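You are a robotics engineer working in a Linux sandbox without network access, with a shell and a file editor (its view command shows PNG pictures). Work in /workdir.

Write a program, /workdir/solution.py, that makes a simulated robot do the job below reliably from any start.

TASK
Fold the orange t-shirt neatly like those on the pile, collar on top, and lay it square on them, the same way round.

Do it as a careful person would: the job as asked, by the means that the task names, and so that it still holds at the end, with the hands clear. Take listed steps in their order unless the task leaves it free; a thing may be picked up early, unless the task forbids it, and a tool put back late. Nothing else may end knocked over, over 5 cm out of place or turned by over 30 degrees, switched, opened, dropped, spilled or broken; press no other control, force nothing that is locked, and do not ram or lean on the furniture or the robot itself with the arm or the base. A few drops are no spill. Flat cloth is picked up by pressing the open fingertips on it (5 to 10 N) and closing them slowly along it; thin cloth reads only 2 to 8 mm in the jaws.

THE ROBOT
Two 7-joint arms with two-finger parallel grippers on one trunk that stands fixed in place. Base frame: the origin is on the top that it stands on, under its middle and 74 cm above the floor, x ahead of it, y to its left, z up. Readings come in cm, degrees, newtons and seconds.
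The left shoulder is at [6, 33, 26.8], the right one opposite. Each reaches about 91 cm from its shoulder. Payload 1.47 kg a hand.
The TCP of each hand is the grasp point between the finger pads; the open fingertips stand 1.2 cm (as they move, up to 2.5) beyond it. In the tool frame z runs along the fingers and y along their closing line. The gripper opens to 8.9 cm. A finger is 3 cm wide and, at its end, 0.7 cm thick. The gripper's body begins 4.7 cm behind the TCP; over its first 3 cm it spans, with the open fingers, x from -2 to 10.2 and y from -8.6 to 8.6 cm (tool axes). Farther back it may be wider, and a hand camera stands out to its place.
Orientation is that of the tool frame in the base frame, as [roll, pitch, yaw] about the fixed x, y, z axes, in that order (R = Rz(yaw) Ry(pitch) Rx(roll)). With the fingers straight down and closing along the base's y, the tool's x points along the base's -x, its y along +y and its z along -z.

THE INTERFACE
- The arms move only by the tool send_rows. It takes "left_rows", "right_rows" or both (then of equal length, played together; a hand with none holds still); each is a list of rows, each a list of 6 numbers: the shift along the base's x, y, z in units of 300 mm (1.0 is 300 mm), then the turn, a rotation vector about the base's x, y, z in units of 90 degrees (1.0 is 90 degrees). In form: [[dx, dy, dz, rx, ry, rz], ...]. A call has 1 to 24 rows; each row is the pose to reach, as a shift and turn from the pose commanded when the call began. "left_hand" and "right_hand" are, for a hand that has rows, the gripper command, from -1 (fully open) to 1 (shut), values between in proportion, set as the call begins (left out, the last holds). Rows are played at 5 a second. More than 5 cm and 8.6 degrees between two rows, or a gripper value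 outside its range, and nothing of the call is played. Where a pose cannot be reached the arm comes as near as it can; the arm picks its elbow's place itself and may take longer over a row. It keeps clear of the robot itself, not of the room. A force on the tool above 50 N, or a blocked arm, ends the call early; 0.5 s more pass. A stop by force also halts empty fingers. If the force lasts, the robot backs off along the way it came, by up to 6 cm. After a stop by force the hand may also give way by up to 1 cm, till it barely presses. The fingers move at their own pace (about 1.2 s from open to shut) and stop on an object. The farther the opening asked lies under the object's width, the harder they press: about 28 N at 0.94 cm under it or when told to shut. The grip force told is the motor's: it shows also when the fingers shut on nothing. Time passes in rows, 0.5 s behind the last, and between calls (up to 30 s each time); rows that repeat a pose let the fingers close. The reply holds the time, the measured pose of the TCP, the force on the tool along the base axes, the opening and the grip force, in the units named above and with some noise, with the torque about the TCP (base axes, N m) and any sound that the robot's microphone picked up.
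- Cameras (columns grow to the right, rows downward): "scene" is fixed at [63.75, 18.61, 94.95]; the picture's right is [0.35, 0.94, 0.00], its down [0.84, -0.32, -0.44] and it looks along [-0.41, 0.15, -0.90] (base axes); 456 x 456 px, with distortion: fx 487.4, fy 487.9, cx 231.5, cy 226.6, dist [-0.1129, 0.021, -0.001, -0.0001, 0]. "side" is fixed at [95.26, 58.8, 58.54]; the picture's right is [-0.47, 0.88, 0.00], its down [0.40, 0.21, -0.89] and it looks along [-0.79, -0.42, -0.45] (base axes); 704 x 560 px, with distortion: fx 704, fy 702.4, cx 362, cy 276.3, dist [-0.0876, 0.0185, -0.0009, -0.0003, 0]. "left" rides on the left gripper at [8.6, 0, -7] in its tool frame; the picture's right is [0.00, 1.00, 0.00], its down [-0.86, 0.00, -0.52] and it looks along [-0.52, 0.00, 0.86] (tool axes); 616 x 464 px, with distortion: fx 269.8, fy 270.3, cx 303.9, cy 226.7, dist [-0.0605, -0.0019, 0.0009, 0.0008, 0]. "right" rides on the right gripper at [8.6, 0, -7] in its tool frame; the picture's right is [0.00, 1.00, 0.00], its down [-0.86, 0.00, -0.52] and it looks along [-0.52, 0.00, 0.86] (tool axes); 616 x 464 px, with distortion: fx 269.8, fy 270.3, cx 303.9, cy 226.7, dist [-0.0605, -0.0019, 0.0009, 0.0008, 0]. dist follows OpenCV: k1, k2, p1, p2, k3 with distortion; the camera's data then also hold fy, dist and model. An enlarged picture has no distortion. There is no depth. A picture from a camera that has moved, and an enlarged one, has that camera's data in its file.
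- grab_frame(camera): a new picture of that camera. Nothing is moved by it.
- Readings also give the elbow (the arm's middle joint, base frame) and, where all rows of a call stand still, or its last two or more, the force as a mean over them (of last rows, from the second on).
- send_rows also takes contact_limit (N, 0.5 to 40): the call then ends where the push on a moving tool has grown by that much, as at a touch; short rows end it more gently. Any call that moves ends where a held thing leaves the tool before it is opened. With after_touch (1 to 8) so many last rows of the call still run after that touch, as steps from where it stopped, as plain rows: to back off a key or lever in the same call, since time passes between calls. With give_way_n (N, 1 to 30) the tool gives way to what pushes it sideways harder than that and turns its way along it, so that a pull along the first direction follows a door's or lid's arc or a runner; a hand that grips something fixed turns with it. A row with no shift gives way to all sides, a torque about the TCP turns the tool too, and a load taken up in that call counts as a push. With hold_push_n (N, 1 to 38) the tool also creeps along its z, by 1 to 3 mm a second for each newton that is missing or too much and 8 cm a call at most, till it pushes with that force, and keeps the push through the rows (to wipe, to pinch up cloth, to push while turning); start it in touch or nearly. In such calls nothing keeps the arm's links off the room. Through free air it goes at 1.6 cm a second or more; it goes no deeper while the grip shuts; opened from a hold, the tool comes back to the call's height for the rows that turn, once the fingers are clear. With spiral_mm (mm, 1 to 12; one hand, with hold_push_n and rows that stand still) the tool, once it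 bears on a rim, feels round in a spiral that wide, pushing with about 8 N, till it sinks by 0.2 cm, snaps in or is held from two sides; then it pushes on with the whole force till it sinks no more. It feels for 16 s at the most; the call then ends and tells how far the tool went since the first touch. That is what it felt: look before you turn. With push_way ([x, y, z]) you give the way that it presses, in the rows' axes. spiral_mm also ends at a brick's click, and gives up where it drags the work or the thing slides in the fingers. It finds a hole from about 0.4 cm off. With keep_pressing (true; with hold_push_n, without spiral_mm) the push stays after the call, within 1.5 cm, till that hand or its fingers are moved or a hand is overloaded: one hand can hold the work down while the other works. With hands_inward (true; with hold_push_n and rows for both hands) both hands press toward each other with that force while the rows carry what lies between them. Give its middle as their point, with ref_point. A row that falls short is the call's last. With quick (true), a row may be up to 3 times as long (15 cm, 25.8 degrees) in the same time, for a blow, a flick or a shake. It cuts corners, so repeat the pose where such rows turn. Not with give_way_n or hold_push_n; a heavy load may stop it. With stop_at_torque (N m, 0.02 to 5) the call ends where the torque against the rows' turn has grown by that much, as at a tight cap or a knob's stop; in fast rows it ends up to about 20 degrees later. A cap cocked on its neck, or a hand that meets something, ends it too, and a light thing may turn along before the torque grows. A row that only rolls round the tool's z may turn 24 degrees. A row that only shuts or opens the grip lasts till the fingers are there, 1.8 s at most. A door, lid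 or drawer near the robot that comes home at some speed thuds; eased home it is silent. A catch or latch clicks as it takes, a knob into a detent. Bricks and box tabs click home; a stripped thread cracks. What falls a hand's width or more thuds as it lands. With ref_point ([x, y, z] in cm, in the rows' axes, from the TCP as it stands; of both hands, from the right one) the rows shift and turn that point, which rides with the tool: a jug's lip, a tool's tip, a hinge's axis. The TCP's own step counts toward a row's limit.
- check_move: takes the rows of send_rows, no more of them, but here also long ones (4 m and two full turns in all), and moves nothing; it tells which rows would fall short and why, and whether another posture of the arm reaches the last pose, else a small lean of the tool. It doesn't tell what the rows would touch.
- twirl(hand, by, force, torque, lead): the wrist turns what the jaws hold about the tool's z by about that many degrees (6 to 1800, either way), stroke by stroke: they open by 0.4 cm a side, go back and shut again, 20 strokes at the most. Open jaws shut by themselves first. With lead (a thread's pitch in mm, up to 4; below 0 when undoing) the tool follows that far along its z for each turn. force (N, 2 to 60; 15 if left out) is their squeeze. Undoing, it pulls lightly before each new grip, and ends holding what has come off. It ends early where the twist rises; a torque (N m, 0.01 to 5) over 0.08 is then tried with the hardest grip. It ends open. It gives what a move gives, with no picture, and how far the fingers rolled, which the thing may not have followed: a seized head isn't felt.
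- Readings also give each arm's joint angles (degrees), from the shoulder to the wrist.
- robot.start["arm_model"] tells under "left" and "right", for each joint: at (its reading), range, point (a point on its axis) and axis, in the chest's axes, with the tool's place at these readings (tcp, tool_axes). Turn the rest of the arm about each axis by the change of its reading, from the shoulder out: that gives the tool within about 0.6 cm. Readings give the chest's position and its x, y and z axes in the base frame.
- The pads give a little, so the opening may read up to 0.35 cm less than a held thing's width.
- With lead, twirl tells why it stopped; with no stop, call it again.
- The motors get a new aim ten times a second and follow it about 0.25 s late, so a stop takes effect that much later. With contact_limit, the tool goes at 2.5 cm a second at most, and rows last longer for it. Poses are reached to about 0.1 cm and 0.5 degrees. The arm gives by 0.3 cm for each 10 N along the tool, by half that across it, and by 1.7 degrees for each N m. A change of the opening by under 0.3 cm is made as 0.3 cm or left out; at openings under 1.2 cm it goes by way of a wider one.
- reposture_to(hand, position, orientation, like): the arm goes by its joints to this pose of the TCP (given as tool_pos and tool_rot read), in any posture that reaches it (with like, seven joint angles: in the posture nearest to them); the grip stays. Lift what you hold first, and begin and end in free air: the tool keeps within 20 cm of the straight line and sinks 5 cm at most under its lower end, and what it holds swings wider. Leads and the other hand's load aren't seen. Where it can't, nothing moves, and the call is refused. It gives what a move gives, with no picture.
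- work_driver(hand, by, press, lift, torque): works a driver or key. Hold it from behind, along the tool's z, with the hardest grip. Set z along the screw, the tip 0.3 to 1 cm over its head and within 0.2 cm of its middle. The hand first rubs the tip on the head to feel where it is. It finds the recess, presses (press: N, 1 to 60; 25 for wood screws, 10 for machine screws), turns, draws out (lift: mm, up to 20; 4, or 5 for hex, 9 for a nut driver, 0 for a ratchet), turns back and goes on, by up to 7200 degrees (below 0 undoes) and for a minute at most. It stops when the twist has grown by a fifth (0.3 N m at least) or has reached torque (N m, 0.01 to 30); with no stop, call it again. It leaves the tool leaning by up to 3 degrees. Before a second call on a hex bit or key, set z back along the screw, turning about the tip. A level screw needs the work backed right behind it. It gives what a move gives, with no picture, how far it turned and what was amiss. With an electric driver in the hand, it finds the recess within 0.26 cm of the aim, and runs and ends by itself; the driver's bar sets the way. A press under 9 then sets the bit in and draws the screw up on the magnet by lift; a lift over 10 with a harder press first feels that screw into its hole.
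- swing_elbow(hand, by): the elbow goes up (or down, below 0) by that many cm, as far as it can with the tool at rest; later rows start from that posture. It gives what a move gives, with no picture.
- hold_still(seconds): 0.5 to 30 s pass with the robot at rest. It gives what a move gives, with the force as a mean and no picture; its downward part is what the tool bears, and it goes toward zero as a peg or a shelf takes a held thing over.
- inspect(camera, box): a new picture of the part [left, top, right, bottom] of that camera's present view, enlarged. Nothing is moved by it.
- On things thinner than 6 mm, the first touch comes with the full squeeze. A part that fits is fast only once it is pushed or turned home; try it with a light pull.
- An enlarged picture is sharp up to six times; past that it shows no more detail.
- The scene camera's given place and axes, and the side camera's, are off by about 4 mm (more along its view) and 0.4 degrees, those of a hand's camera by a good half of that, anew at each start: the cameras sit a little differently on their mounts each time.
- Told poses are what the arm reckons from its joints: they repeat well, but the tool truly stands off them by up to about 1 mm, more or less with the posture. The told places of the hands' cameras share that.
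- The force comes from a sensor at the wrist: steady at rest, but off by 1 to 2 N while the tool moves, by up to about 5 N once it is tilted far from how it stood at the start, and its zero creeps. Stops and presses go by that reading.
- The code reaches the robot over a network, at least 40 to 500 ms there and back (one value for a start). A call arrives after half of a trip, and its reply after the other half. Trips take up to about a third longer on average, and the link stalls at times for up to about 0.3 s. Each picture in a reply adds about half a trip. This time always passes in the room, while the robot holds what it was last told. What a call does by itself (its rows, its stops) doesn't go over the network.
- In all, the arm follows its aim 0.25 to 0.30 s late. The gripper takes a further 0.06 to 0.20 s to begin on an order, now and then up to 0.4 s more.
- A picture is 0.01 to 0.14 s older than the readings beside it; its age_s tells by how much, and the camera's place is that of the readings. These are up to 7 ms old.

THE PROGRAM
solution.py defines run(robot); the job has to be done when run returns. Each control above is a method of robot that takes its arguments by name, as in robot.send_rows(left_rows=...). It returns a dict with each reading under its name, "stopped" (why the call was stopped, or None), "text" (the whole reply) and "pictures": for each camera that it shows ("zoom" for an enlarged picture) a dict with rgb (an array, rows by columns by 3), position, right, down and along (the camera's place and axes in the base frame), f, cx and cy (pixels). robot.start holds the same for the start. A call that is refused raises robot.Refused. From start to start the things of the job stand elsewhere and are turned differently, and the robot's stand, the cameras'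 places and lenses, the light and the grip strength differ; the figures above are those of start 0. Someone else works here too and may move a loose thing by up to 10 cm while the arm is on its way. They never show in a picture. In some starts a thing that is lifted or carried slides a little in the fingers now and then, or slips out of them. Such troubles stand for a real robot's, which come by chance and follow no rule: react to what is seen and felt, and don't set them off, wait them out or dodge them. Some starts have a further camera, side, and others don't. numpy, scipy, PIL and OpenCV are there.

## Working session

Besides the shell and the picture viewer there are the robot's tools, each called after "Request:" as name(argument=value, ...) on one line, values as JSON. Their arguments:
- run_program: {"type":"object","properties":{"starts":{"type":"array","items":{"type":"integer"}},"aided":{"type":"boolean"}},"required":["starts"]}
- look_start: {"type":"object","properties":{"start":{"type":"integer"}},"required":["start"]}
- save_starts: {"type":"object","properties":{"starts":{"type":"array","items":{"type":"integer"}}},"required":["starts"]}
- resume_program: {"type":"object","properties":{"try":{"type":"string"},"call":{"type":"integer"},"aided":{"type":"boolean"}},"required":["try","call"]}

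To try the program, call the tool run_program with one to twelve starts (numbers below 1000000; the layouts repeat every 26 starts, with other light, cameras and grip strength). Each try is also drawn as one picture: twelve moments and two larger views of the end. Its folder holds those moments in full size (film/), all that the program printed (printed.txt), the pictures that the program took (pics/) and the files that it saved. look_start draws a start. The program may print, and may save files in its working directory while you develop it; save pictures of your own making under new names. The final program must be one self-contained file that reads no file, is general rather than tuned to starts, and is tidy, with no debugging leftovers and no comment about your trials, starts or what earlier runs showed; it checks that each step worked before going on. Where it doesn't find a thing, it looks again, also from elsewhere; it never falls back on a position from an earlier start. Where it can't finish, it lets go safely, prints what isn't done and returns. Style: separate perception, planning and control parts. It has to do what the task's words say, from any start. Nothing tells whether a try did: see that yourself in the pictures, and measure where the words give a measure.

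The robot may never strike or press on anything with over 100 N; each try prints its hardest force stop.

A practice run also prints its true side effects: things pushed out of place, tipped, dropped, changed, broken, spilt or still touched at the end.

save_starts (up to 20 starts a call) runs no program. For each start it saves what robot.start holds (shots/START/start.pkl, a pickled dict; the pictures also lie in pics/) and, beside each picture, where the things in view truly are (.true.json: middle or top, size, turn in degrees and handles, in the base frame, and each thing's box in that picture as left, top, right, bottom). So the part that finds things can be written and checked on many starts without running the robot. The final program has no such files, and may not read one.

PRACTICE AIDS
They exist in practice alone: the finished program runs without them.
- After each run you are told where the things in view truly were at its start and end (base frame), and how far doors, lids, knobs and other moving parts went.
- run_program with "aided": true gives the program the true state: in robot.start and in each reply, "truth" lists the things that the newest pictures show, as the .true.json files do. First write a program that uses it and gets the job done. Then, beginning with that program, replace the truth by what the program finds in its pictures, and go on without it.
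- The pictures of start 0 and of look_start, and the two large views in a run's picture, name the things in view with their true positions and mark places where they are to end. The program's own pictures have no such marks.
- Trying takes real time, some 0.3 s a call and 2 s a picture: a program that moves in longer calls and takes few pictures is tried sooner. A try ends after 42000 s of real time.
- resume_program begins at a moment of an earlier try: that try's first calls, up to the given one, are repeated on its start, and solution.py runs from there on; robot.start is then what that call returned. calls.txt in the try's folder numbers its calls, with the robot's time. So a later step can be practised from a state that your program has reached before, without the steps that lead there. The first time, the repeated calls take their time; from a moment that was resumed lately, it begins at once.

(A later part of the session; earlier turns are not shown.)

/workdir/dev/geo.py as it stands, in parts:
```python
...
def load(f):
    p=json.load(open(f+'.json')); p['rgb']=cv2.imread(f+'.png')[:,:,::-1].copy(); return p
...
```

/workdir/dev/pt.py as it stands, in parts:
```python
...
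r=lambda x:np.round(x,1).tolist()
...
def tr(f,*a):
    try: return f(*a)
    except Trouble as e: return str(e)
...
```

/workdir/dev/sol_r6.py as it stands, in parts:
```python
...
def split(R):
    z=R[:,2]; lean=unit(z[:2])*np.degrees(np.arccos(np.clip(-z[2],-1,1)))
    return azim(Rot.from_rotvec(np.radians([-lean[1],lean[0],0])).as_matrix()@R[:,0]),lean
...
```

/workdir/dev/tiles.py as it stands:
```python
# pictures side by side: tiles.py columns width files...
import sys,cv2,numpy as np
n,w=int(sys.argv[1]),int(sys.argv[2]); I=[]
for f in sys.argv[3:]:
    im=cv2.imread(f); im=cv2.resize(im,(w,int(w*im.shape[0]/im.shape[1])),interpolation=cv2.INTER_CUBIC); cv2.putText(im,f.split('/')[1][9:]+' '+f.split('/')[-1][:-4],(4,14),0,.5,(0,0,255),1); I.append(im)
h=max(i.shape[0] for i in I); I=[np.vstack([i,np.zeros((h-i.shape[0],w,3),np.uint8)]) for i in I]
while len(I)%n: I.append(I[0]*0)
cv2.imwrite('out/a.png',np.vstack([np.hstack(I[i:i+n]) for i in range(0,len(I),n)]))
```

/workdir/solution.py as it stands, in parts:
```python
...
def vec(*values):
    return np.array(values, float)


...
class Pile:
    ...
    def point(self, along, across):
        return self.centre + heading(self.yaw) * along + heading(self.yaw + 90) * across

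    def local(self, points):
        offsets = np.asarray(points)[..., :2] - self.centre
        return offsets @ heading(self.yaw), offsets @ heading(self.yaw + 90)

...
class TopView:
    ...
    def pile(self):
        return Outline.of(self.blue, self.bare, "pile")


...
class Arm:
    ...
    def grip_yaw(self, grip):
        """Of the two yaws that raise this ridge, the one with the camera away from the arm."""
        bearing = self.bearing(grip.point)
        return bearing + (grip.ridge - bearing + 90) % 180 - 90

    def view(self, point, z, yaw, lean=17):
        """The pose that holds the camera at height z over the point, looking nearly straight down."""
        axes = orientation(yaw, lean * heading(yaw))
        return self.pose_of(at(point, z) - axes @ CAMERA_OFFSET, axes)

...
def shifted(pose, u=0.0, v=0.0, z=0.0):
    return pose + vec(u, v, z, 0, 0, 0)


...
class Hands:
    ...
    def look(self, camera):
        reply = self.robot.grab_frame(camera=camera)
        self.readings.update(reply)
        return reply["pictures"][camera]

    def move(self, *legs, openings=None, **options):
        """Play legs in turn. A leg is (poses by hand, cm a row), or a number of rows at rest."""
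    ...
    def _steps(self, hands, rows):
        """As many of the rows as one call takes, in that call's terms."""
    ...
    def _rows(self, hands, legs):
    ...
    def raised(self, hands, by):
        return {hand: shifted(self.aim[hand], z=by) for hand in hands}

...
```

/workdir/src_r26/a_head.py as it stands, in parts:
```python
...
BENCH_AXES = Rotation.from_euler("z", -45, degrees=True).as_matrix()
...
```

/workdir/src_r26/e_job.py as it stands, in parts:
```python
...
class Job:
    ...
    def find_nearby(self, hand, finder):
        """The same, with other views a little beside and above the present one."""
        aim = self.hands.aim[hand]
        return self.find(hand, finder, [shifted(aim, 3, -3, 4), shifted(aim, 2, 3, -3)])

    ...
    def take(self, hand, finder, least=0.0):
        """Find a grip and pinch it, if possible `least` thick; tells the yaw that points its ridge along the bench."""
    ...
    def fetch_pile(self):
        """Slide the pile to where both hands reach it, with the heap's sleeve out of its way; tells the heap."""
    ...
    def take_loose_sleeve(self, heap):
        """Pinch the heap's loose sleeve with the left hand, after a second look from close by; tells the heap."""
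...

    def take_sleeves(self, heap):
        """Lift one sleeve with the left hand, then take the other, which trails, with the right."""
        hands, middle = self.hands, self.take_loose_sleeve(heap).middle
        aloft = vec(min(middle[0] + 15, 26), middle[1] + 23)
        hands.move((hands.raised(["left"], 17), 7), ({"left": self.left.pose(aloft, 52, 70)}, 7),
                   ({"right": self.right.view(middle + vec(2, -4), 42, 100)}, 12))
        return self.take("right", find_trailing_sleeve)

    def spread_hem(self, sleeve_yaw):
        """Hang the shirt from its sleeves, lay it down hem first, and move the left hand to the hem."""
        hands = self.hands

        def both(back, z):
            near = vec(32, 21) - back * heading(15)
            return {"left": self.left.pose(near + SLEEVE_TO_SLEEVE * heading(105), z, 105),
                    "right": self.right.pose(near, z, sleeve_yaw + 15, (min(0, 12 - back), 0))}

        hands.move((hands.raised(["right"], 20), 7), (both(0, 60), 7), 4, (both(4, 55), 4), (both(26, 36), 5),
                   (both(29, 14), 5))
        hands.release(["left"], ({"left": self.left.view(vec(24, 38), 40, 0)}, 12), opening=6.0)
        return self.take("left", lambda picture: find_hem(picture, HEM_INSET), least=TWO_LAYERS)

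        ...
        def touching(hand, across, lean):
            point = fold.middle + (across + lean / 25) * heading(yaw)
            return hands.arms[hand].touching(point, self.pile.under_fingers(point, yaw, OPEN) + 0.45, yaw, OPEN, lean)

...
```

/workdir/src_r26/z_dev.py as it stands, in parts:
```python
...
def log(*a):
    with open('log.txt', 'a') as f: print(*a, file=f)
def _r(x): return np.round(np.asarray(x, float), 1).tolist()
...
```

View /workdir/out/a.png

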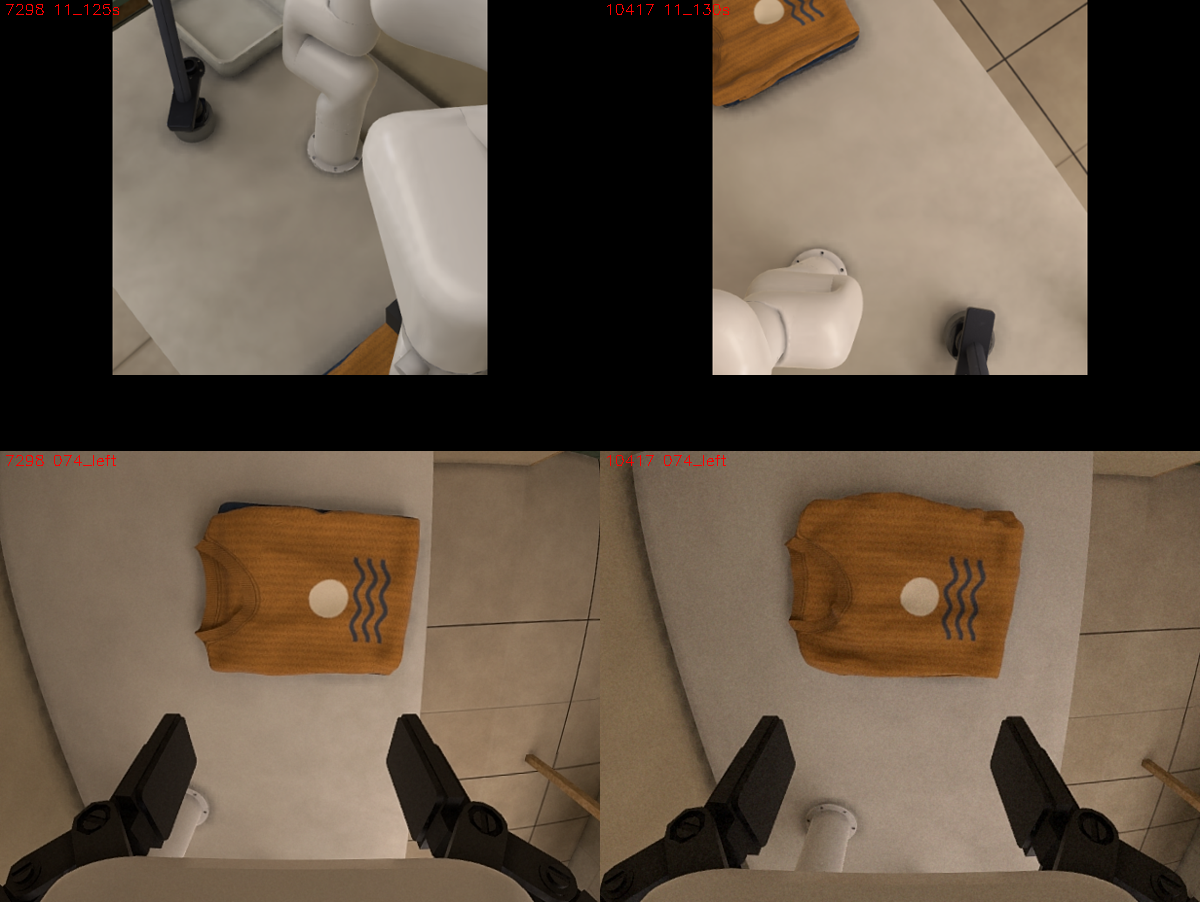

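View /workdir/runs/026_start10417/film.png

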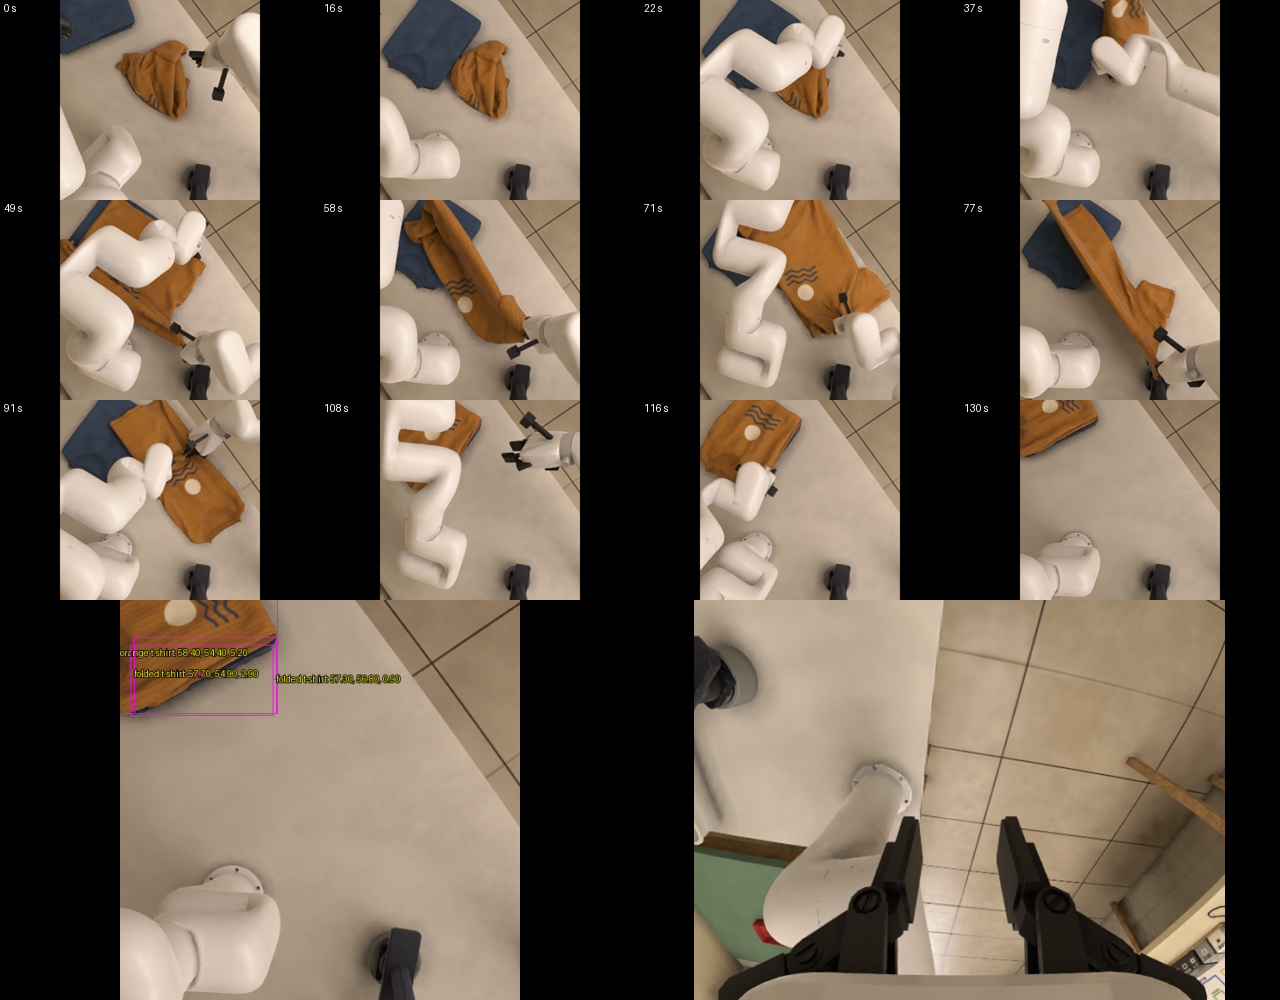

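```bash
cd /workdir; cat dev/pt.py dev/last.py dev/bulge.py dev/ortho.py dev/seq.py dev/pre.py
```

```text
import sys,glob,json,re,time,numpy as np,cv2
sys.path.insert(0,'dev'); import geo
exec(open('src/a_head.py').read()+open('src/b_perception.py').read())
find_overhangs=lambda p,P:find_fit(p,P).overhangs
r=lambda x:np.round(x,1).tolist()
def truth(k):
    T={}
    for f in glob.glob(f'shots/{k%26}/pics/*.true.json'):
        for t in json.load(open(f))['things']: T['o' if 'orange' in t['name'] else 'top' if t['centre'][2]>2 else 'low']=t
    return T
def pic(d,cam,i): return geo.load(sorted(glob.glob(f'{d}/pics/*_{cam}.png'))[i][:-4])
def tr(f,*a):
    try: return f(*a)
    except Trouble as e: return str(e)
if __name__=='__main__':
  for d in sorted(glob.glob('runs/00[47]_*')):
    k=int(d.split('start')[1]); T=truth(k); p=pic(d,'left',1); print(d); t0=time.time()
    P=tr(find_pile,p); t0=time.time()-t0
    if isinstance(P,str) or 'top' not in T: print('  pile',P)
    else:
        c=(BENCH_AXES.T@T['top']['centre'])[:2]; a=T['top']['yaw']-45; Q=Pile(c,a,28.6,37.2); print('  pile fold-mid err',r(Q.local(P.point(P.length/2,0))-vec(18.6,0)),'yaw',r(P.yaw-a),'size',r([P.width,P.length]),'t %.2f'%t0)
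    A=(BENCH_AXES.T@T['o']['own_corners'][2])[:2]; C=(BENCH_AXES.T@T['o']['centre'])[:2]; rot=azimuth(A-C)-azimuth([13.6,-6.2]); pA=A+heading(rot)*-2.6+heading(rot+90)*-.9
    g=tr(find_loose_sleeve,p); print('  A',g if isinstance(g,str) else (r([(g[1].point-pA)@heading(rot),(g[1].point-pA)@heading(rot+90)]),r(g[1].ridge-rot),r(g[0]-C)))
    if '007' in d:
        L=open(d+'/log.txt').read(); pr=re.findall(r'\] press.*\n +l \[([^\]]*)\].*\n +r \[([^\]]*)\]',L)
        g=tr(find_trailing_sleeve,pic(d,'right',2)); print('  B',g if isinstance(g,str) else (r(g.point),r(g.ridge)),pr[1][1])
        g=tr(find_hem,pic(d,'left',2),9.6); print('  H',g if isinstance(g,str) else (r(g.point),r(g.ridge)),pr[2][0])
        if k!=5:
            g=tr(find_shoulder,pic(d,'right',3),7.7); print('  S',g if isinstance(g,str) else (r(g.point),r(g.ridge)),pr[3][1])
            g=tr(find_strip,pic(d,'right',4)); print('  strip',g if isinstance(g,str) else (r(g.yaw),r(g.collar),r(g.length),[tr(lambda y:r(g.width(y)),y) for y in(8,20,36)]))
import sys; sys.path.insert(0,'dev')
src=open('dev/pre.py').read().split('A=[];B=[]')[0]; exec(src)
I=[]
for d in sorted(sum([glob.glob(f'runs/{a}_*') for a in sys.argv[1:]],[])):
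    try: I.append(view(sorted(glob.glob(d+'/pics/*_left.png'))[-1],S=8))
    except Exception as e: print(d,e)
while len(I)%6: I.append(I[0]*0)
cv2.imwrite('out/a.png',np.vstack([np.hstack(I[i:i+6]) for i in range(0,len(I),6)]))
import sys; sys.path.insert(0,'dev')
from pt import *
E={1042:(39.8,32.1,45),3133:(55.9,53.5,61),6254:(60.0,54.4,50),8320:(63.2,52.2,50),9370:(59.3,55.8,63),11445:(58.1,42.6,53)}
C=[]
for d in sorted(glob.glob('runs/023_*')):
    L=open(d+'/log.txt').read(); m=re.findall(r'PILE \[([-\d.]+), ?([-\d.]+)\] (-?[\d.]+)',L)[0]
    fs=sorted(glob.glob(d+'/pics/*.png')); i=max(n for n,f in enumerate(fs) if 'right' in f)
    C.append((d[5:],fs[i+2],Pile(vec(float(m[0]),float(m[1])),float(m[2]),27.4,35.3)))
for k,(x,y,t) in E.items():
    d=f'runs/024_start{k}'; C.append((d[5:],sorted(glob.glob(d+'/pics/*_left.png'))[-1],Pile((BENCH_AXES.T@vec(x,y,0))[:2],t-45,27.4,35.3)))
for f in ['runs/024_start8320/pics/061_left.png']+sorted(glob.glob('runs/025_start8320/pics/*_left.png'))[1:]: C.append(('pat '+f[-12:-9],f,Pile(vec(10.33,65.81),15.28,27.5,35.05)))
if __name__=='__main__':
  for n,f,P in C:
    o=TopView(geo.load(f[:-4]),5.6).shirt(); a,c=P.local(o.points); out=''
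    for sg in(-1,1):
        side=(sg*c>P.width/2-4)&(abs(a)<P.length/2-3.5); x=sg*c[side]
        out+=f' | max {x.max():.1f} at {a[side][x.argmax()]:5.1f} med {np.median(x):.1f} bulge {x.max()-np.median(x):.1f} q30 {x.max()-np.percentile(x,30):.1f}'
    print(f'{n:15s}',out,' prof',[float(np.round(-c[(abs(a-s)<.6)&(c<0)].min(),1)) for s in range(-14,15,4)])
# pictures mapped on a level plane: ortho.py z u0 u1 v0 v1 columns files...
import sys; sys.path.insert(0,'dev')
from pt import *
z,u0,u1,v0,v1=map(float,sys.argv[1:6]); n=int(sys.argv[6]); S=min(10,1700/n/(v1-v0)); I=[]
for f in sys.argv[7:]:
    p=geo.load(f[:-4]); u,v=np.meshgrid(np.arange(u0,u1,1/S),np.arange(v0,v1,1/S),indexing='ij'); c,r_=project(p,np.stack([u,v,u*0+z],-1))
    im=cv2.remap(p['rgb'],c,r_,cv2.INTER_LINEAR)[:,:,::-1].copy()
    for a in range(-30,50,10): cv2.line(im,(0,int((a-u0)*S)),(9999,int((a-u0)*S)),(0,255,0),1); cv2.putText(im,str(a),(2,int((a-u0)*S)-2),0,.4,(0,0,255),1)
    for a in range(-20,120,10): cv2.line(im,(int((a-v0)*S),0),(int((a-v0)*S),9999),(0,255,0),1); cv2.putText(im,str(a),(int((a-v0)*S)+2,im.shape[0]-4),0,.4,(0,0,255),1)
    cv2.putText(im,f.split('/')[1][9:]+' '+f.split('/')[-1][:-4],(24,14),0,.5,(0,0,255),1); I.append(im)
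while len(I)%n: I.append(I[0]*0)
cv2.imwrite('out/a.png',np.vstack([np.hstack(I[i:i+n]) for i in range(0,len(I),n)]))
# left pictures in a given pile frame: seq.py u v yaw files...
import sys; sys.path.insert(0,'dev')
from pt import *
P=Pile(vec(*map(float,sys.argv[1:3])),float(sys.argv[3]),27.3,35.2); I=[]; S=11
for f in sys.argv[4:]:
    p=geo.load(f[:-4]); a,c=np.meshgrid(np.arange(-22,22,1/S),np.arange(-19,17,1/S),indexing='ij')
    pts=P.centre+a[...,None]*heading(P.yaw)+c[...,None]*heading(P.yaw+90)
    col,row=project(p,np.concatenate([pts,np.full(a.shape+(1,),5.6)],-1)); im=cv2.remap(p['rgb'],col,row,cv2.INTER_CUBIC)
    im=np.clip(im.astype(float)*215/np.percentile(im[...,0],97),0,255).astype(np.uint8)[:,:,::-1].copy()
    cv2.rectangle(im,(int((19-13.65)*S),int((22-17.6)*S)),(int((19+13.65)*S),int((22+17.6)*S)),(255,80,0),1); I.append(im)
cv2.imwrite('out/a.png',np.hstack(I))
# the folded shirt before and after the return push, each in the frame of its own box: pre.py round starts...
import sys; sys.path.insert(0,'dev')
from pt import *
def view(f,S=9,z=5.6):
    p=geo.load(f[:-4]); o=TopView(p,z).shirt(); yaw=o.box_yaw(0)
    a,c=o.points@heading(yaw),o.points@heading(yaw+90)
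    ctr=heading(yaw)*(a.max()-17.9)+heading(yaw+90)*(c.max()-13.7)
    a,c=np.meshgrid(np.arange(-22,22,1/S),np.arange(-19,16,1/S),indexing='ij')
    pts=ctr+a[...,None]*heading(yaw)+c[...,None]*heading(yaw+90)
    col,row=project(p,np.concatenate([pts,np.full(a.shape+(1,),z)],-1)); im=cv2.remap(p['rgb'],col,row,cv2.INTER_CUBIC)
    im=np.clip(im.astype(float)*215/np.percentile(im[...,0],97),0,255).astype(np.uint8)[:,:,::-1].copy()
    cv2.rectangle(im,(int((19-13.65)*S),int((22-17.6)*S)),(int((19+13.65)*S),int((22+17.6)*S)),(255,80,0),1)
    cv2.putText(im,f.split('/')[1][9:]+' '+f[-12:-9],(4,14),0,.5,(0,0,0),1); return im
A=[];B=[]
for k in sys.argv[2:]:
    fs=sorted(glob.glob(f'runs/{sys.argv[1]}_start{k}/pics/*.png')); i=max(n for n,f in enumerate(fs) if 'right' in f)
    A.append(view(fs[i+2])); B.append(view(fs[-1]))
cv2.imwrite("out/a.png",np.vstack([np.hstack(A),np.hstack(B)]))
```

```bash
cd /workdir; python3 dev/pre.py 026 7298 10417 2092
```

```text
(no output)
```

View /workdir/out/a.png

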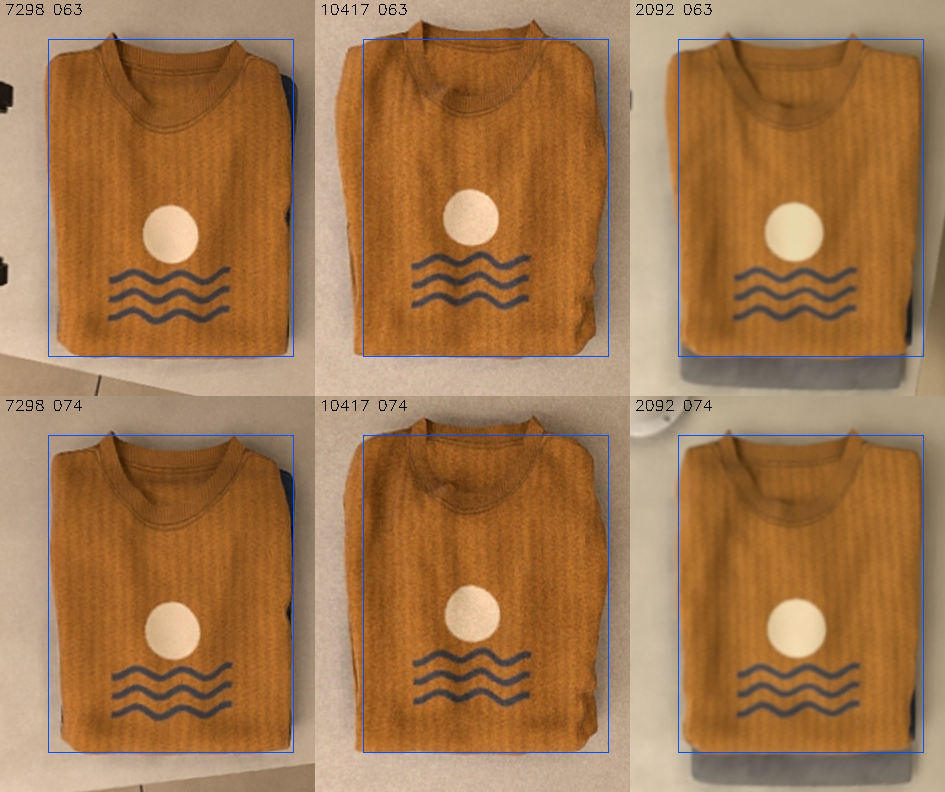

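```bash
cd /workdir; cat > dev/slide.py <<'E'
import glob,re,numpy as np
for d in sorted(glob.glob('runs/0[12]*')):
    try: L=open(d+'/log.txt').read().split('\n')
    except: continue
    out=[];prev=None;step=''
    for l in L:
        m=re.match(r't=[\d.]+ (\w+)',l)
        if m: step=m.group(1)
        m=re.search(r'top \[([-\d.]+),([-\d.]+)\] (-?\d+) low \[([-\d.]+),([-\d.]+)\] (-?\d+)',l)
        if m:
            a=list(map(float,m.groups())); off=np.array([a[0]-a[3],a[1]-a[4],a[2]-a[5]])
            if prev is not None and (np.linalg.norm((off-prev)[:2])>1.0 or abs((off-prev)[2])>3): out.append(f"{step}:{np.round(off-prev,1).tolist()}")
            prev=off
    if prev is not None: print(d[5:],np.round(prev,1).tolist(),' '.join(out))
E
python3 dev/slide.py | tail -75
```

```text
010_start13 [1.5, -0.3, 2.0] 
010_start3 [1.6, -0.9, 2.0] return_pile:[0.0, -1.2, -1.0]
010_start5 [1.2, -0.1, 3.0] 
010_start9 [1.6, 0.0, 3.0] 
011_start0 [1.8, -0.1, 1.0] 
011_start13 [1.5, 0.3, 1.0] 
011_start16 [0.7, -0.3, 1.0] 
011_start17 [1.5, 0.1, 3.0] 
011_start3 [1.6, -0.9, 1.0] return_pile:[0.0, -1.1, -2.0]
011_start5 [1.2, 0.6, 2.0] 
011_start7 [1.7, -0.7, 2.0] return_pile:[-0.0, -1.1, -1.0]
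011_start9 [1.5, 0.5, 3.0] 
015_start1 [1.4, 1.2, 1.0] return_pile:[-0.2, 1.3, -1.0]
015_start20 [1.7, 1.4, 0.0] return_pile:[0.1, 1.1, -2.0]
015_start24 [1.8, -0.2, -1.0] return_pile:[0.2, -0.2, -4.0]
015_start4 [0.5, 2.1, 2.0] return_pile:[-1.0, 2.3, -1.0]
017_start13 [1.5, -0.4, 2.0] 
017_start2 [1.6, 0.5, 2.0] 
017_start5 [1.5, 0.1, 3.0] 
017_start9 [1.6, 0.0, 3.0] 
018_start12 [1.7, 0.3, 1.0] 
018_start17 [1.9, 1.1, -1.0] return_pile:[0.6, 1.9, -4.0]
018_start20 [1.7, 1.3, 1.0] 
018_start24 [1.9, -0.2, -1.0] take_sleeves:[0.0, 1.4, -1.0]
018_start6 [1.9, -0.3, 1.0] 
019_start6 [1.5, 0.1, 3.0] 
020_start6 [1.5, 0.1, 3.0] 
023_start112 [1.6, 0.5, 1.0] 
023_start1323 [1.5, -1.0, 2.0] 
023_start193 [1.5, 0.2, 1.0] 
023_start2602 [1.8, -0.5, 3.0] 
023_start301 [1.7, -0.5, 2.0] 
023_start539 [1.6, 0.7, 1.0] 
023_start7825 [1.7, 0.4, 2.0] 
023_start827 [1.6, 0.8, 2.0] 
```

```bash
cd /workdir; cat > dev/trail.py <<'E'
import glob,re,numpy as np
for d in sorted(glob.glob('runs/0[12]*')):
    try: L=open(d+'/log.txt').read()
    except: continue
    h=re.findall(r'find_heap Heap \[([-\d.]+), ([-\d.]+)\] tip \[([-\d.]+), ([-\d.]+)\] side (-?\d+)',L)
    t=re.findall(r'find_trailing_sleeve (.*)',L); s=re.findall(r'find_loose_sleeve (.*)',L); p=re.findall(r'(?:track|find)_pile Pile (\[.*?\] [-\d.]+)',L.split('find_loose_sleeve')[0] if 'aside' not in L else L.split('take_sleeves')[0])
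    if h and t: print(d[5:],'heap',h[0],'loose',s[-1][5:],'pile',p[-1] if p else '','trail',t[0][5:],len(t))
E
python3 dev/trail.py | tail -50
```

```text
018_start12 heap ('13.3', '15.3', '26.7', '24.6', '13') loose [24.8, 21.6] 46 pile [11.9, 61.1] 2.2 trail [12.4, 16.9] 82 1
018_start17 heap ('10.7', '41.4', '26.5', '45.2', '-3') loose [24.1, 42.9] 38 pile [4.9, 64.0] 23.0 trail [10.9, 44.8] 75 1
018_start20 heap ('0.8', '42.8', '12.2', '54.6', '23') loose [24.2, 38.5] -1 pile [15.6, 66.5] 11.3 trail [-1.0, 38.9] 87 1
018_start24 heap ('9.4', '43.6', '21.9', '54.2', '21') loose [33.1, 39.0] 2 pile [13.5, 66.0] 12.6 trail [8.2, 43.4] 77 1
018_start6 heap ('11.9', '41.3', '26.2', '48.9', '9') loose [24.0, 46.6] 39 pile [12.2, 66.0] 12.2 trail [9.0, 41.6] 79 1
023_start112 heap ('9.1', '38.0', '25.0', '42.1', '-3') loose [22.1, 40.4] 35 pile [9.0, 65.2] 17.8 trail [7.1, 42.0] 71 1
023_start1323 heap ('4.4', '39.3', '19.2', '47.3', '8') loose [16.9, 44.6] 38 pile [10.9, 66.3] 15.1 trail [2.8, 40.4] 79 1
023_start193 heap ('10.1', '40.5', '24.5', '48.3', '10') loose [22.2, 45.7] 40 pile [14.9, 67.2] 13.2 trail [7.9, 41.9] 77 1
023_start2602 heap ('12.1', '14.0', '25.0', '24.2', '16') loose [23.0, 20.7] 50 pile [5.0, 60.6] 15.1 trail [10.9, 14.0] 82 1
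023_start301 heap ('13.7', '39.4', '30.2', '41.6', '-10') loose [27.3, 39.5] 28 pile [8.2, 65.1] 16.4 trail [11.2, 42.4] 77 1
023_start539 heap ('8.7', '40.2', '25.2', '41.9', '-11') loose [22.2, 40.6] 28 pile [14.5, 66.1] 11.4 trail [5.4, 43.6] 77 1
023_start7825 heap ('5.1', '41.0', '15.1', '54.4', '27') loose [28.3, 36.3] 6 pile [15.6, 67.0] 12.8 trail [5.5, 38.7] 86 1
023_start827 heap ('8.6', '38.3', '20.7', '49.4', '22') loose [19.0, 46.0] 53 pile [14.9, 66.7] 11.2 trail [9.3, 37.2] 89 1
```

```bash
cd /workdir; ls runs/026_start4180/pics/*.png runs/026_start4180/film; cat > /tmp/q.py <<'E'
import sys; sys.path.insert(0,'dev')
from pt import *
exec(open('src/c_planning.py').read())
for k in (4180,5224):
  for f in sorted(glob.glob(f'runs/026_start{k}/pics/*.png')):
    if 'left' not in f and 'right' not in f: continue
    p=geo.load(f[:-4]); o=f[-14:]+' cam '+str(r(BENCH_AXES.T@p['position']))
    if 'left' in f:
        h=tr(find_heap,p); P=tr(find_pile,p)
        if not isinstance(h,str): o+=f' heap {r(h.middle)} {r(h.tip)} {h.side:.0f}'; g=tr(find_loose_sleeve,p,-40); o+=' '+(g if isinstance(g,str) else f'{r(g.point)} {g.ridge:.0f}')
        if not isinstance(P,str): o+=f' pile {r(P.centre)} {P.yaw:.0f}'
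    else:
        g=tr(find_trailing_sleeve,p); o+=' '+(g if isinstance(g,str) else f'{r(g.point)} {g.ridge:.0f}')
    print(k,o)
E
python3 /tmp/q.py; cat dev/res2.py; cat runs/026_start4180/pics/027_right.json
```

```text
runs/026_start4180/pics/000_left.png
runs/026_start4180/pics/000_right.png
runs/026_start4180/pics/000_scene.png
runs/026_start4180/pics/000_side.png
runs/026_start4180/pics/003_left.png
runs/026_start4180/pics/005_left.png
runs/026_start4180/pics/008_left.png
runs/026_start4180/pics/010_left.png
runs/026_start4180/pics/022_left.png
runs/026_start4180/pics/024_left.png
runs/026_start4180/pics/026_left.png
runs/026_start4180/pics/033_right.png

runs/026_start4180/film:
00_0s.png
01_6s.png
02_16s.png
03_16s.png
04_23s.png
05_29s.png
06_34s.png
07_39s.png
08_44s.png
09_44s.png
10_50s.png
11_52s.png
4180 s/000_left.png cam [-8.7, 59.4, 40.9] pile [12.8, 75.4] 9
4180 /000_right.png cam [24.5, 28.8, 38.6] an edge of the shirt is hidden
4180 s/003_left.png cam [11.0, 60.0, 57.9] heap [1.0, 42.7] [12.5, 54.6] 22 [7.2, 26.2] -1 pile [13.4, 75.9] 9
4180 s/005_left.png cam [11.0, 60.1, 57.9] heap [1.0, 42.8] [12.5, 54.6] 22 [7.2, 26.2] -1 pile [13.4, 75.8] 9
4180 s/008_left.png cam [11.0, 60.1, 57.9] heap [1.1, 42.8] [12.4, 54.7] 22 [7.0, 26.2] -4 pile [13.4, 75.8] 9
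4180 s/010_left.png cam [14.8, 59.4, 31.9] heap [0.7, 42.3] [12.4, 54.7] 24 [6.7, 25.5] -1
4180 s/022_left.png cam [11.0, 60.0, 57.8] heap [6.6, 41.2] [3.9, 24.9] -119 [22.7, 38.9] 17 pile [15.5, 67.1] 11
4180 s/024_left.png cam [11.0, 60.1, 57.9] heap [6.7, 41.2] [3.9, 24.9] -119 [22.7, 38.9] 16 pile [15.5, 67.1] 11
4180 s/026_left.png cam [30.9, 41.3, 32.0] heap [6.5, 40.4] [3.0, 25.2] -117 [22.9, 38.8] 13
4180 /033_right.png cam [2.0, 39.0, 41.9] [-0.6, 41.1] 90
5224 s/000_left.png cam [-16.5, 52.1, 43.4] heap [10.4, 42.9] [23.9, 54.2] 25 [17.2, 27.0] 22 pile [12.0, 77.4] -4
5224 /000_right.png cam [22.2, 30.6, 33.7] an edge of the shirt is hidden
5224 s/003_left.png cam [11.0, 59.9, 58.0] heap [10.1, 43.6] [22.7, 54.2] 21 [14.9, 26.3] -0 pile [12.6, 77.1] -4
5224 s/006_left.png cam [10.9, 60.0, 57.9] heap [10.1, 43.5] [22.7, 54.1] 21 [14.5, 26.3] -7 pile [12.6, 77.1] -4
5224 s/008_left.png cam [10.9, 60.0, 57.9] heap [10.1, 43.6] [22.7, 54.1] 21 [14.5, 26.3] -6 pile [12.6, 77.1] -4
5224 s/010_left.png cam [24.7, 59.0, 32.0] heap [9.7, 43.0] [22.7, 54.1] 18 [13.3, 25.4] -11
5224 s/023_left.png cam [10.9, 60.0, 57.8] heap [17.4, 41.2] [11.9, 25.6] -118 [34.3, 39.2] 2
5224 s/025_left.png cam [10.9, 59.9, 57.9] heap [17.3, 41.2] [11.9, 25.6] -118 [34.0, 39.2] 3
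5224 s/027_left.png cam [42.5, 39.8, 32.1] heap [16.0, 41.1] [10.4, 25.6] -115 [33.2, 39.2] 5
5224 /034_right.png cam [12.5, 38.8, 42.0] [8.5, 40.6] 89
5224 s/043_left.png cam [23.9, 37.9, 40.0]
5224 /053_right.png cam [17.0, 21.9, 37.9] no cuff lies at the shirt's near end
5224 /062_right.png cam [20.0, 27.0, 47.8] [6.8, 15.5] 79
5224 s/076_left.png cam [-7.5, 76.7, 46.6] pile [19.5, 65.8] 28
# res2.py START file: solution.py for a resume; the file holds the body, with `job` at hand
import pickle,glob,sys,numpy as np
k=int(sys.argv[1]); s=''.join(open(f).read() for f in sorted(glob.glob('/workdir/src/[a-y]_*.py')))
st=pickle.load(open(f'/workdir/shots/{k%26}/start.pkl','rb'))
start={'chest position':list(st['chest position']),'arm_model':{h:{'point':np.array(st['arm_model'][h]['point']).tolist()} for h in('left','right')}}
s+=f'''
class _Proxy:
    def __init__(s,r): s.r=r; s.start={{**{start!r},**dict(r.start)}}; s.Refused=r.Refused
    def send_rows(s,**a):
        x=s.r.send_rows(**a); print(x['time_s'],x['left_tool_pos'],x['left_contact_force'],x['stopped']); return x
    def grab_frame(s,**a): return s.r.grab_frame(**a)
def run(robot):
    job=Job(_Proxy(robot)); hands=job.hands
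'''+''.join('    '+l for l in open(sys.argv[2]))
compile(s,'s','exec'); open('/workdir/solution.py','w').write(s)cat: runs/026_start4180/pics/027_right.json: No such file or directory
```

```bash
cd /workdir; python3 dev/tiles.py 4 420 runs/026_start5224/film/0[0-7]*.png; ls runs/026_start5224/film
```

```text
00_0s.png
01_14s.png
02_25s.png
03_32s.png
04_45s.png
05_57s.png
06_73s.png
07_86s.png
08_99s.png
09_106s.png
10_120s.png
11_137s.png
```

View /workdir/out/a.png

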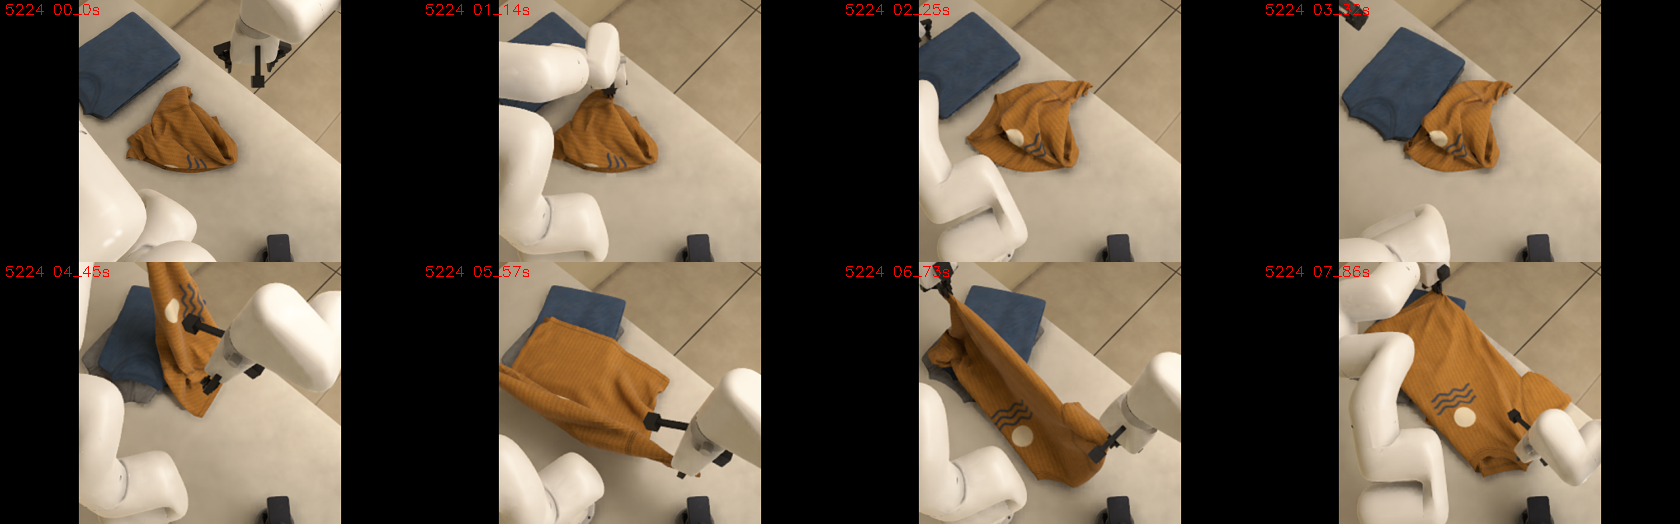

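```bash
cd /workdir; python3 - <<'E'
import re
s=open('src/e_job.py').read()
old=s[s.index('    def take_sleeves(self, heap):'):s.index('    def spread_hem(')]
new='''    def lift_sleeve(self, aloft):
        """Hoist the held sleeve well away from the pile, so that the shirt cannot catch on it, and then to `aloft`."""
        hands, start = self.hands, self.hands.aim["left"]
        along, across = self.pile.local(start)
        away = self.pile.point(along, min(across, -self.pile.width / 2 - 16))
        hands.move((self.hands.raised(["left"], 8), 7), ({"left": self.left.pose(away, 22, start[3])}, 7),
                   ({"left": self.left.pose(away, 43, start[3])}, 7), ({"left": self.left.pose(aloft, 52, 70)}, 7))

    def take_sleeves(self, heap):
        """Lift one sleeve with the left hand, then take the other, which trails, with the right."""
        hands, middle = self.hands, self.take_loose_sleeve(heap).middle
        self.lift_sleeve(vec(min(middle[0] + 15, 26), middle[1] + 23))
        hands.move(({"right": self.right.view(middle + vec(2, -4), 42, 100)}, 12))
        return self.take("right", find_trailing_sleeve)

'''
open('src/e_job.py','w').write(s.replace(old,new))
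E
python3 dev/build.py; cat >> solution.py <<'E'

def _probe(job, grip):
    hands = job.hands; arm = job.right
    L = hands.readings
    log('   JOINTS', L['left_joint angles'], L['right_joint angles'], _r(BENCH_AXES.T @ L['left_elbow']), _r(BENCH_AXES.T @ L['right_elbow']))
    yaw = arm.grip_yaw(grip)
    def ask(name, legs):
        rows = hands._rows(['right'], legs); st = hands._steps(['right'], rows)
        try: x = hands.robot.check_move(**st)['text']
        except hands.robot.Refused as e: x = f'refused {e}'
        log('   CHECK', name, [_r(r['right'][:3]) for r in rows], x[:900])
    pose = arm.touching(grip.point, 0.2, yaw, 5)
    ask('down', [({'right': shifted(pose, z=7)}, 12), ({'right': shifted(pose, z=1.5)}, 6), ({'right': pose}, 2)])
    p = lambda u, v: {'right': arm.touching(vec(u, v), 0.2, yaw, 5)}
    ask('along u', [(p(10, grip.point[1]), 14), (p(-8, grip.point[1]), 2)])
def _do(job):
    heap = job.fetch_pile(); hands = job.hands
    middle = job.take_loose_sleeve(heap).middle
    aloft = vec(min(middle[0] + 15, 26), middle[1] + 23)
    job.lift_sleeve(aloft)
    hands.move(({"right": job.right.view(middle + vec(2, -4), 42, 100)}, 12))
    grip = job.find_nearby('right', find_trailing_sleeve); _probe(job, grip)
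    if grip.point[0] < 4:
        hands.move(({"left": job.left.pose(vec(27, middle[1] + 20), 52, 70)}, 4))
        grip = job.find_nearby('right', find_trailing_sleeve); _probe(job, grip)
    job.take('right', find_trailing_sleeve)
    hands.look('scene'); hands.look('left')
Job.do = _do
E
python3 -c "compile(open('/workdir/solution.py').read(),'s','exec')"
```

```text
1038 lines
```

Request:
run_program(starts=[4180,5224,14,18], aided=true)

```text
start 4180: the program ran to its end; ended at 55 s after 40 calls; force stops 0; side effects: ts pile was pushed out of place; ts shirt is still touched; picture: runs/028_start4180/film.png
truly, at the start (base frame, cm): orange t-shirt middle [31.6, 28.6, 2.8], its own corners (two of the hem, then the upper outer ends) [[41.0, 31.5, 0.1], [30.8, 37.1, 1.8], [46.4, 30.4, 0.1], [22.3, 16.2, 0.1]], the middle of its top edge [22.6, 41.8, 1.3], 18% lying open; folded t-shirt middle [62.8, 43.9, 2.9], turned 54.0 degrees; folded t-shirt middle [61.4, 44.8, 0.9], turned 51.0 degrees
truly, at the end (base frame, cm): orange t-shirt middle [52.5, 23.3, 17.3], its own corners (two of the hem, then the upper outer ends) [[50.8, 24.3, 0.8], [49.4, 27.1, 4.1], [66.9, 26.4, 50.5], [30.2, 28.5, 3.3]], the middle of its top edge [62.4, 27.1, 14.8], 15% lying open; folded t-shirt middle [58.0, 36.1, 2.9], turned 57.0 degrees; folded t-shirt middle [56.7, 37.0, 0.9], turned 54.0 degrees
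Not done: the shirt is not folded on the pile; the pile is not back in its place

start 5224: the program ran to its end; ended at 46 s after 35 calls; force stops 0; side effects: ts pile was pushed out of place; ts shirt is still touched; picture: runs/028_start5224/film.png
truly, at the start (base frame, cm): orange t-shirt middle [38.6, 23.2, 2.8], its own corners (two of the hem, then the upper outer ends) [[48.3, 24.8, 0.1], [38.9, 31.7, 1.8], [53.5, 23.0, 0.1], [27.7, 12.1, 0.1]], the middle of its top edge [31.4, 37.5, 1.3], 18% lying open; folded t-shirt middle [63.3, 46.0, 2.9], turned 41.0 degrees
truly, at the end (base frame, cm): orange t-shirt middle [56.6, 22.5, 17.5], its own corners (two of the hem, then the upper outer ends) [[56.7, 18.7, 0.2], [52.9, 24.4, 4.1], [66.5, 28.5, 49.4], [34.8, 20.9, 4.2]], the middle of its top edge [63.5, 28.7, 14.5], 15% lying open; folded t-shirt middle [55.8, 36.8, 2.9], turned 56.0 degrees; folded t-shirt middle [54.4, 37.6, 0.9], turned 53.0 degrees
Not done: the shirt is not folded on the pile; the pile is not back in its place

start 14: the program ran to its end; ended at 41 s after 31 calls; force stops 0; side effects: ts pile was pushed out of place; ts shirt is still touched; picture: runs/028_start14/film.png
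truly, at the start (base frame, cm): orange t-shirt middle [30.1, 23.5, 2.8], its own corners (two of the hem, then the upper outer ends) [[39.5, 20.8, 0.1], [34.0, 31.1, 1.8], [43.5, 17.0, 0.1], [15.5, 18.1, 0.1]], the middle of its top edge [29.7, 39.5, 1.3], 18% lying open; folded t-shirt middle [60.2, 54.7, 2.9], turned 46.0 degrees; folded t-shirt middle [59.5, 56.5, 0.9], turned 43.0 degrees
truly, at the end (base frame, cm): orange t-shirt middle [51.7, 22.0, 16.7], its own corners (two of the hem, then the upper outer ends) [[45.7, 23.2, 0.1], [48.5, 27.0, 5.0], [64.1, 22.7, 49.3], [29.1, 25.8, 2.8]], the middle of its top edge [61.0, 26.4, 14.6], 16% lying open; folded t-shirt middle [50.9, 41.1, 2.9], turned 63.0 degrees; folded t-shirt middle [50.0, 42.3, 0.9], turned 60.0 degrees
Not done: the shirt is not folded on the pile; the pile is not back in its place

start 18: the program ran to its end; ended at 40 s after 31 calls; force stops 0; side effects: ts pile was pushed out of place; ts shirt is still touched; picture: runs/028_start18/film.png
truly, at the start (base frame, cm): orange t-shirt middle [30.1, 26.3, 2.8], its own corners (two of the hem, then the upper outer ends) [[39.8, 25.0, 0.1], [32.9, 34.3, 1.8], [44.3, 21.8, 0.1], [16.4, 19.0, 0.1]], the middle of its top edge [27.5, 42.1, 1.3], 18% lying open; folded t-shirt middle [60.7, 44.4, 2.9], turned 36.0 degrees; folded t-shirt middle [60.4, 46.2, 0.9], turned 34.0 degrees
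truly, at the end (base frame, cm): orange t-shirt middle [51.5, 23.2, 17.5], its own corners (two of the hem, then the upper outer ends) [[45.0, 26.8, 0.2], [48.8, 26.6, 5.3], [65.1, 23.0, 49.3], [29.0, 29.1, 3.3]], the middle of its top edge [62.3, 26.1, 15.0], 15% lying open; folded t-shirt middle [54.5, 36.9, 2.9], turned 57.0 degrees; folded t-shirt middle [53.2, 37.7, 0.9], turned 54.0 degrees
Not done: the shirt is not folded on the pile; the pile is not back in its place
```

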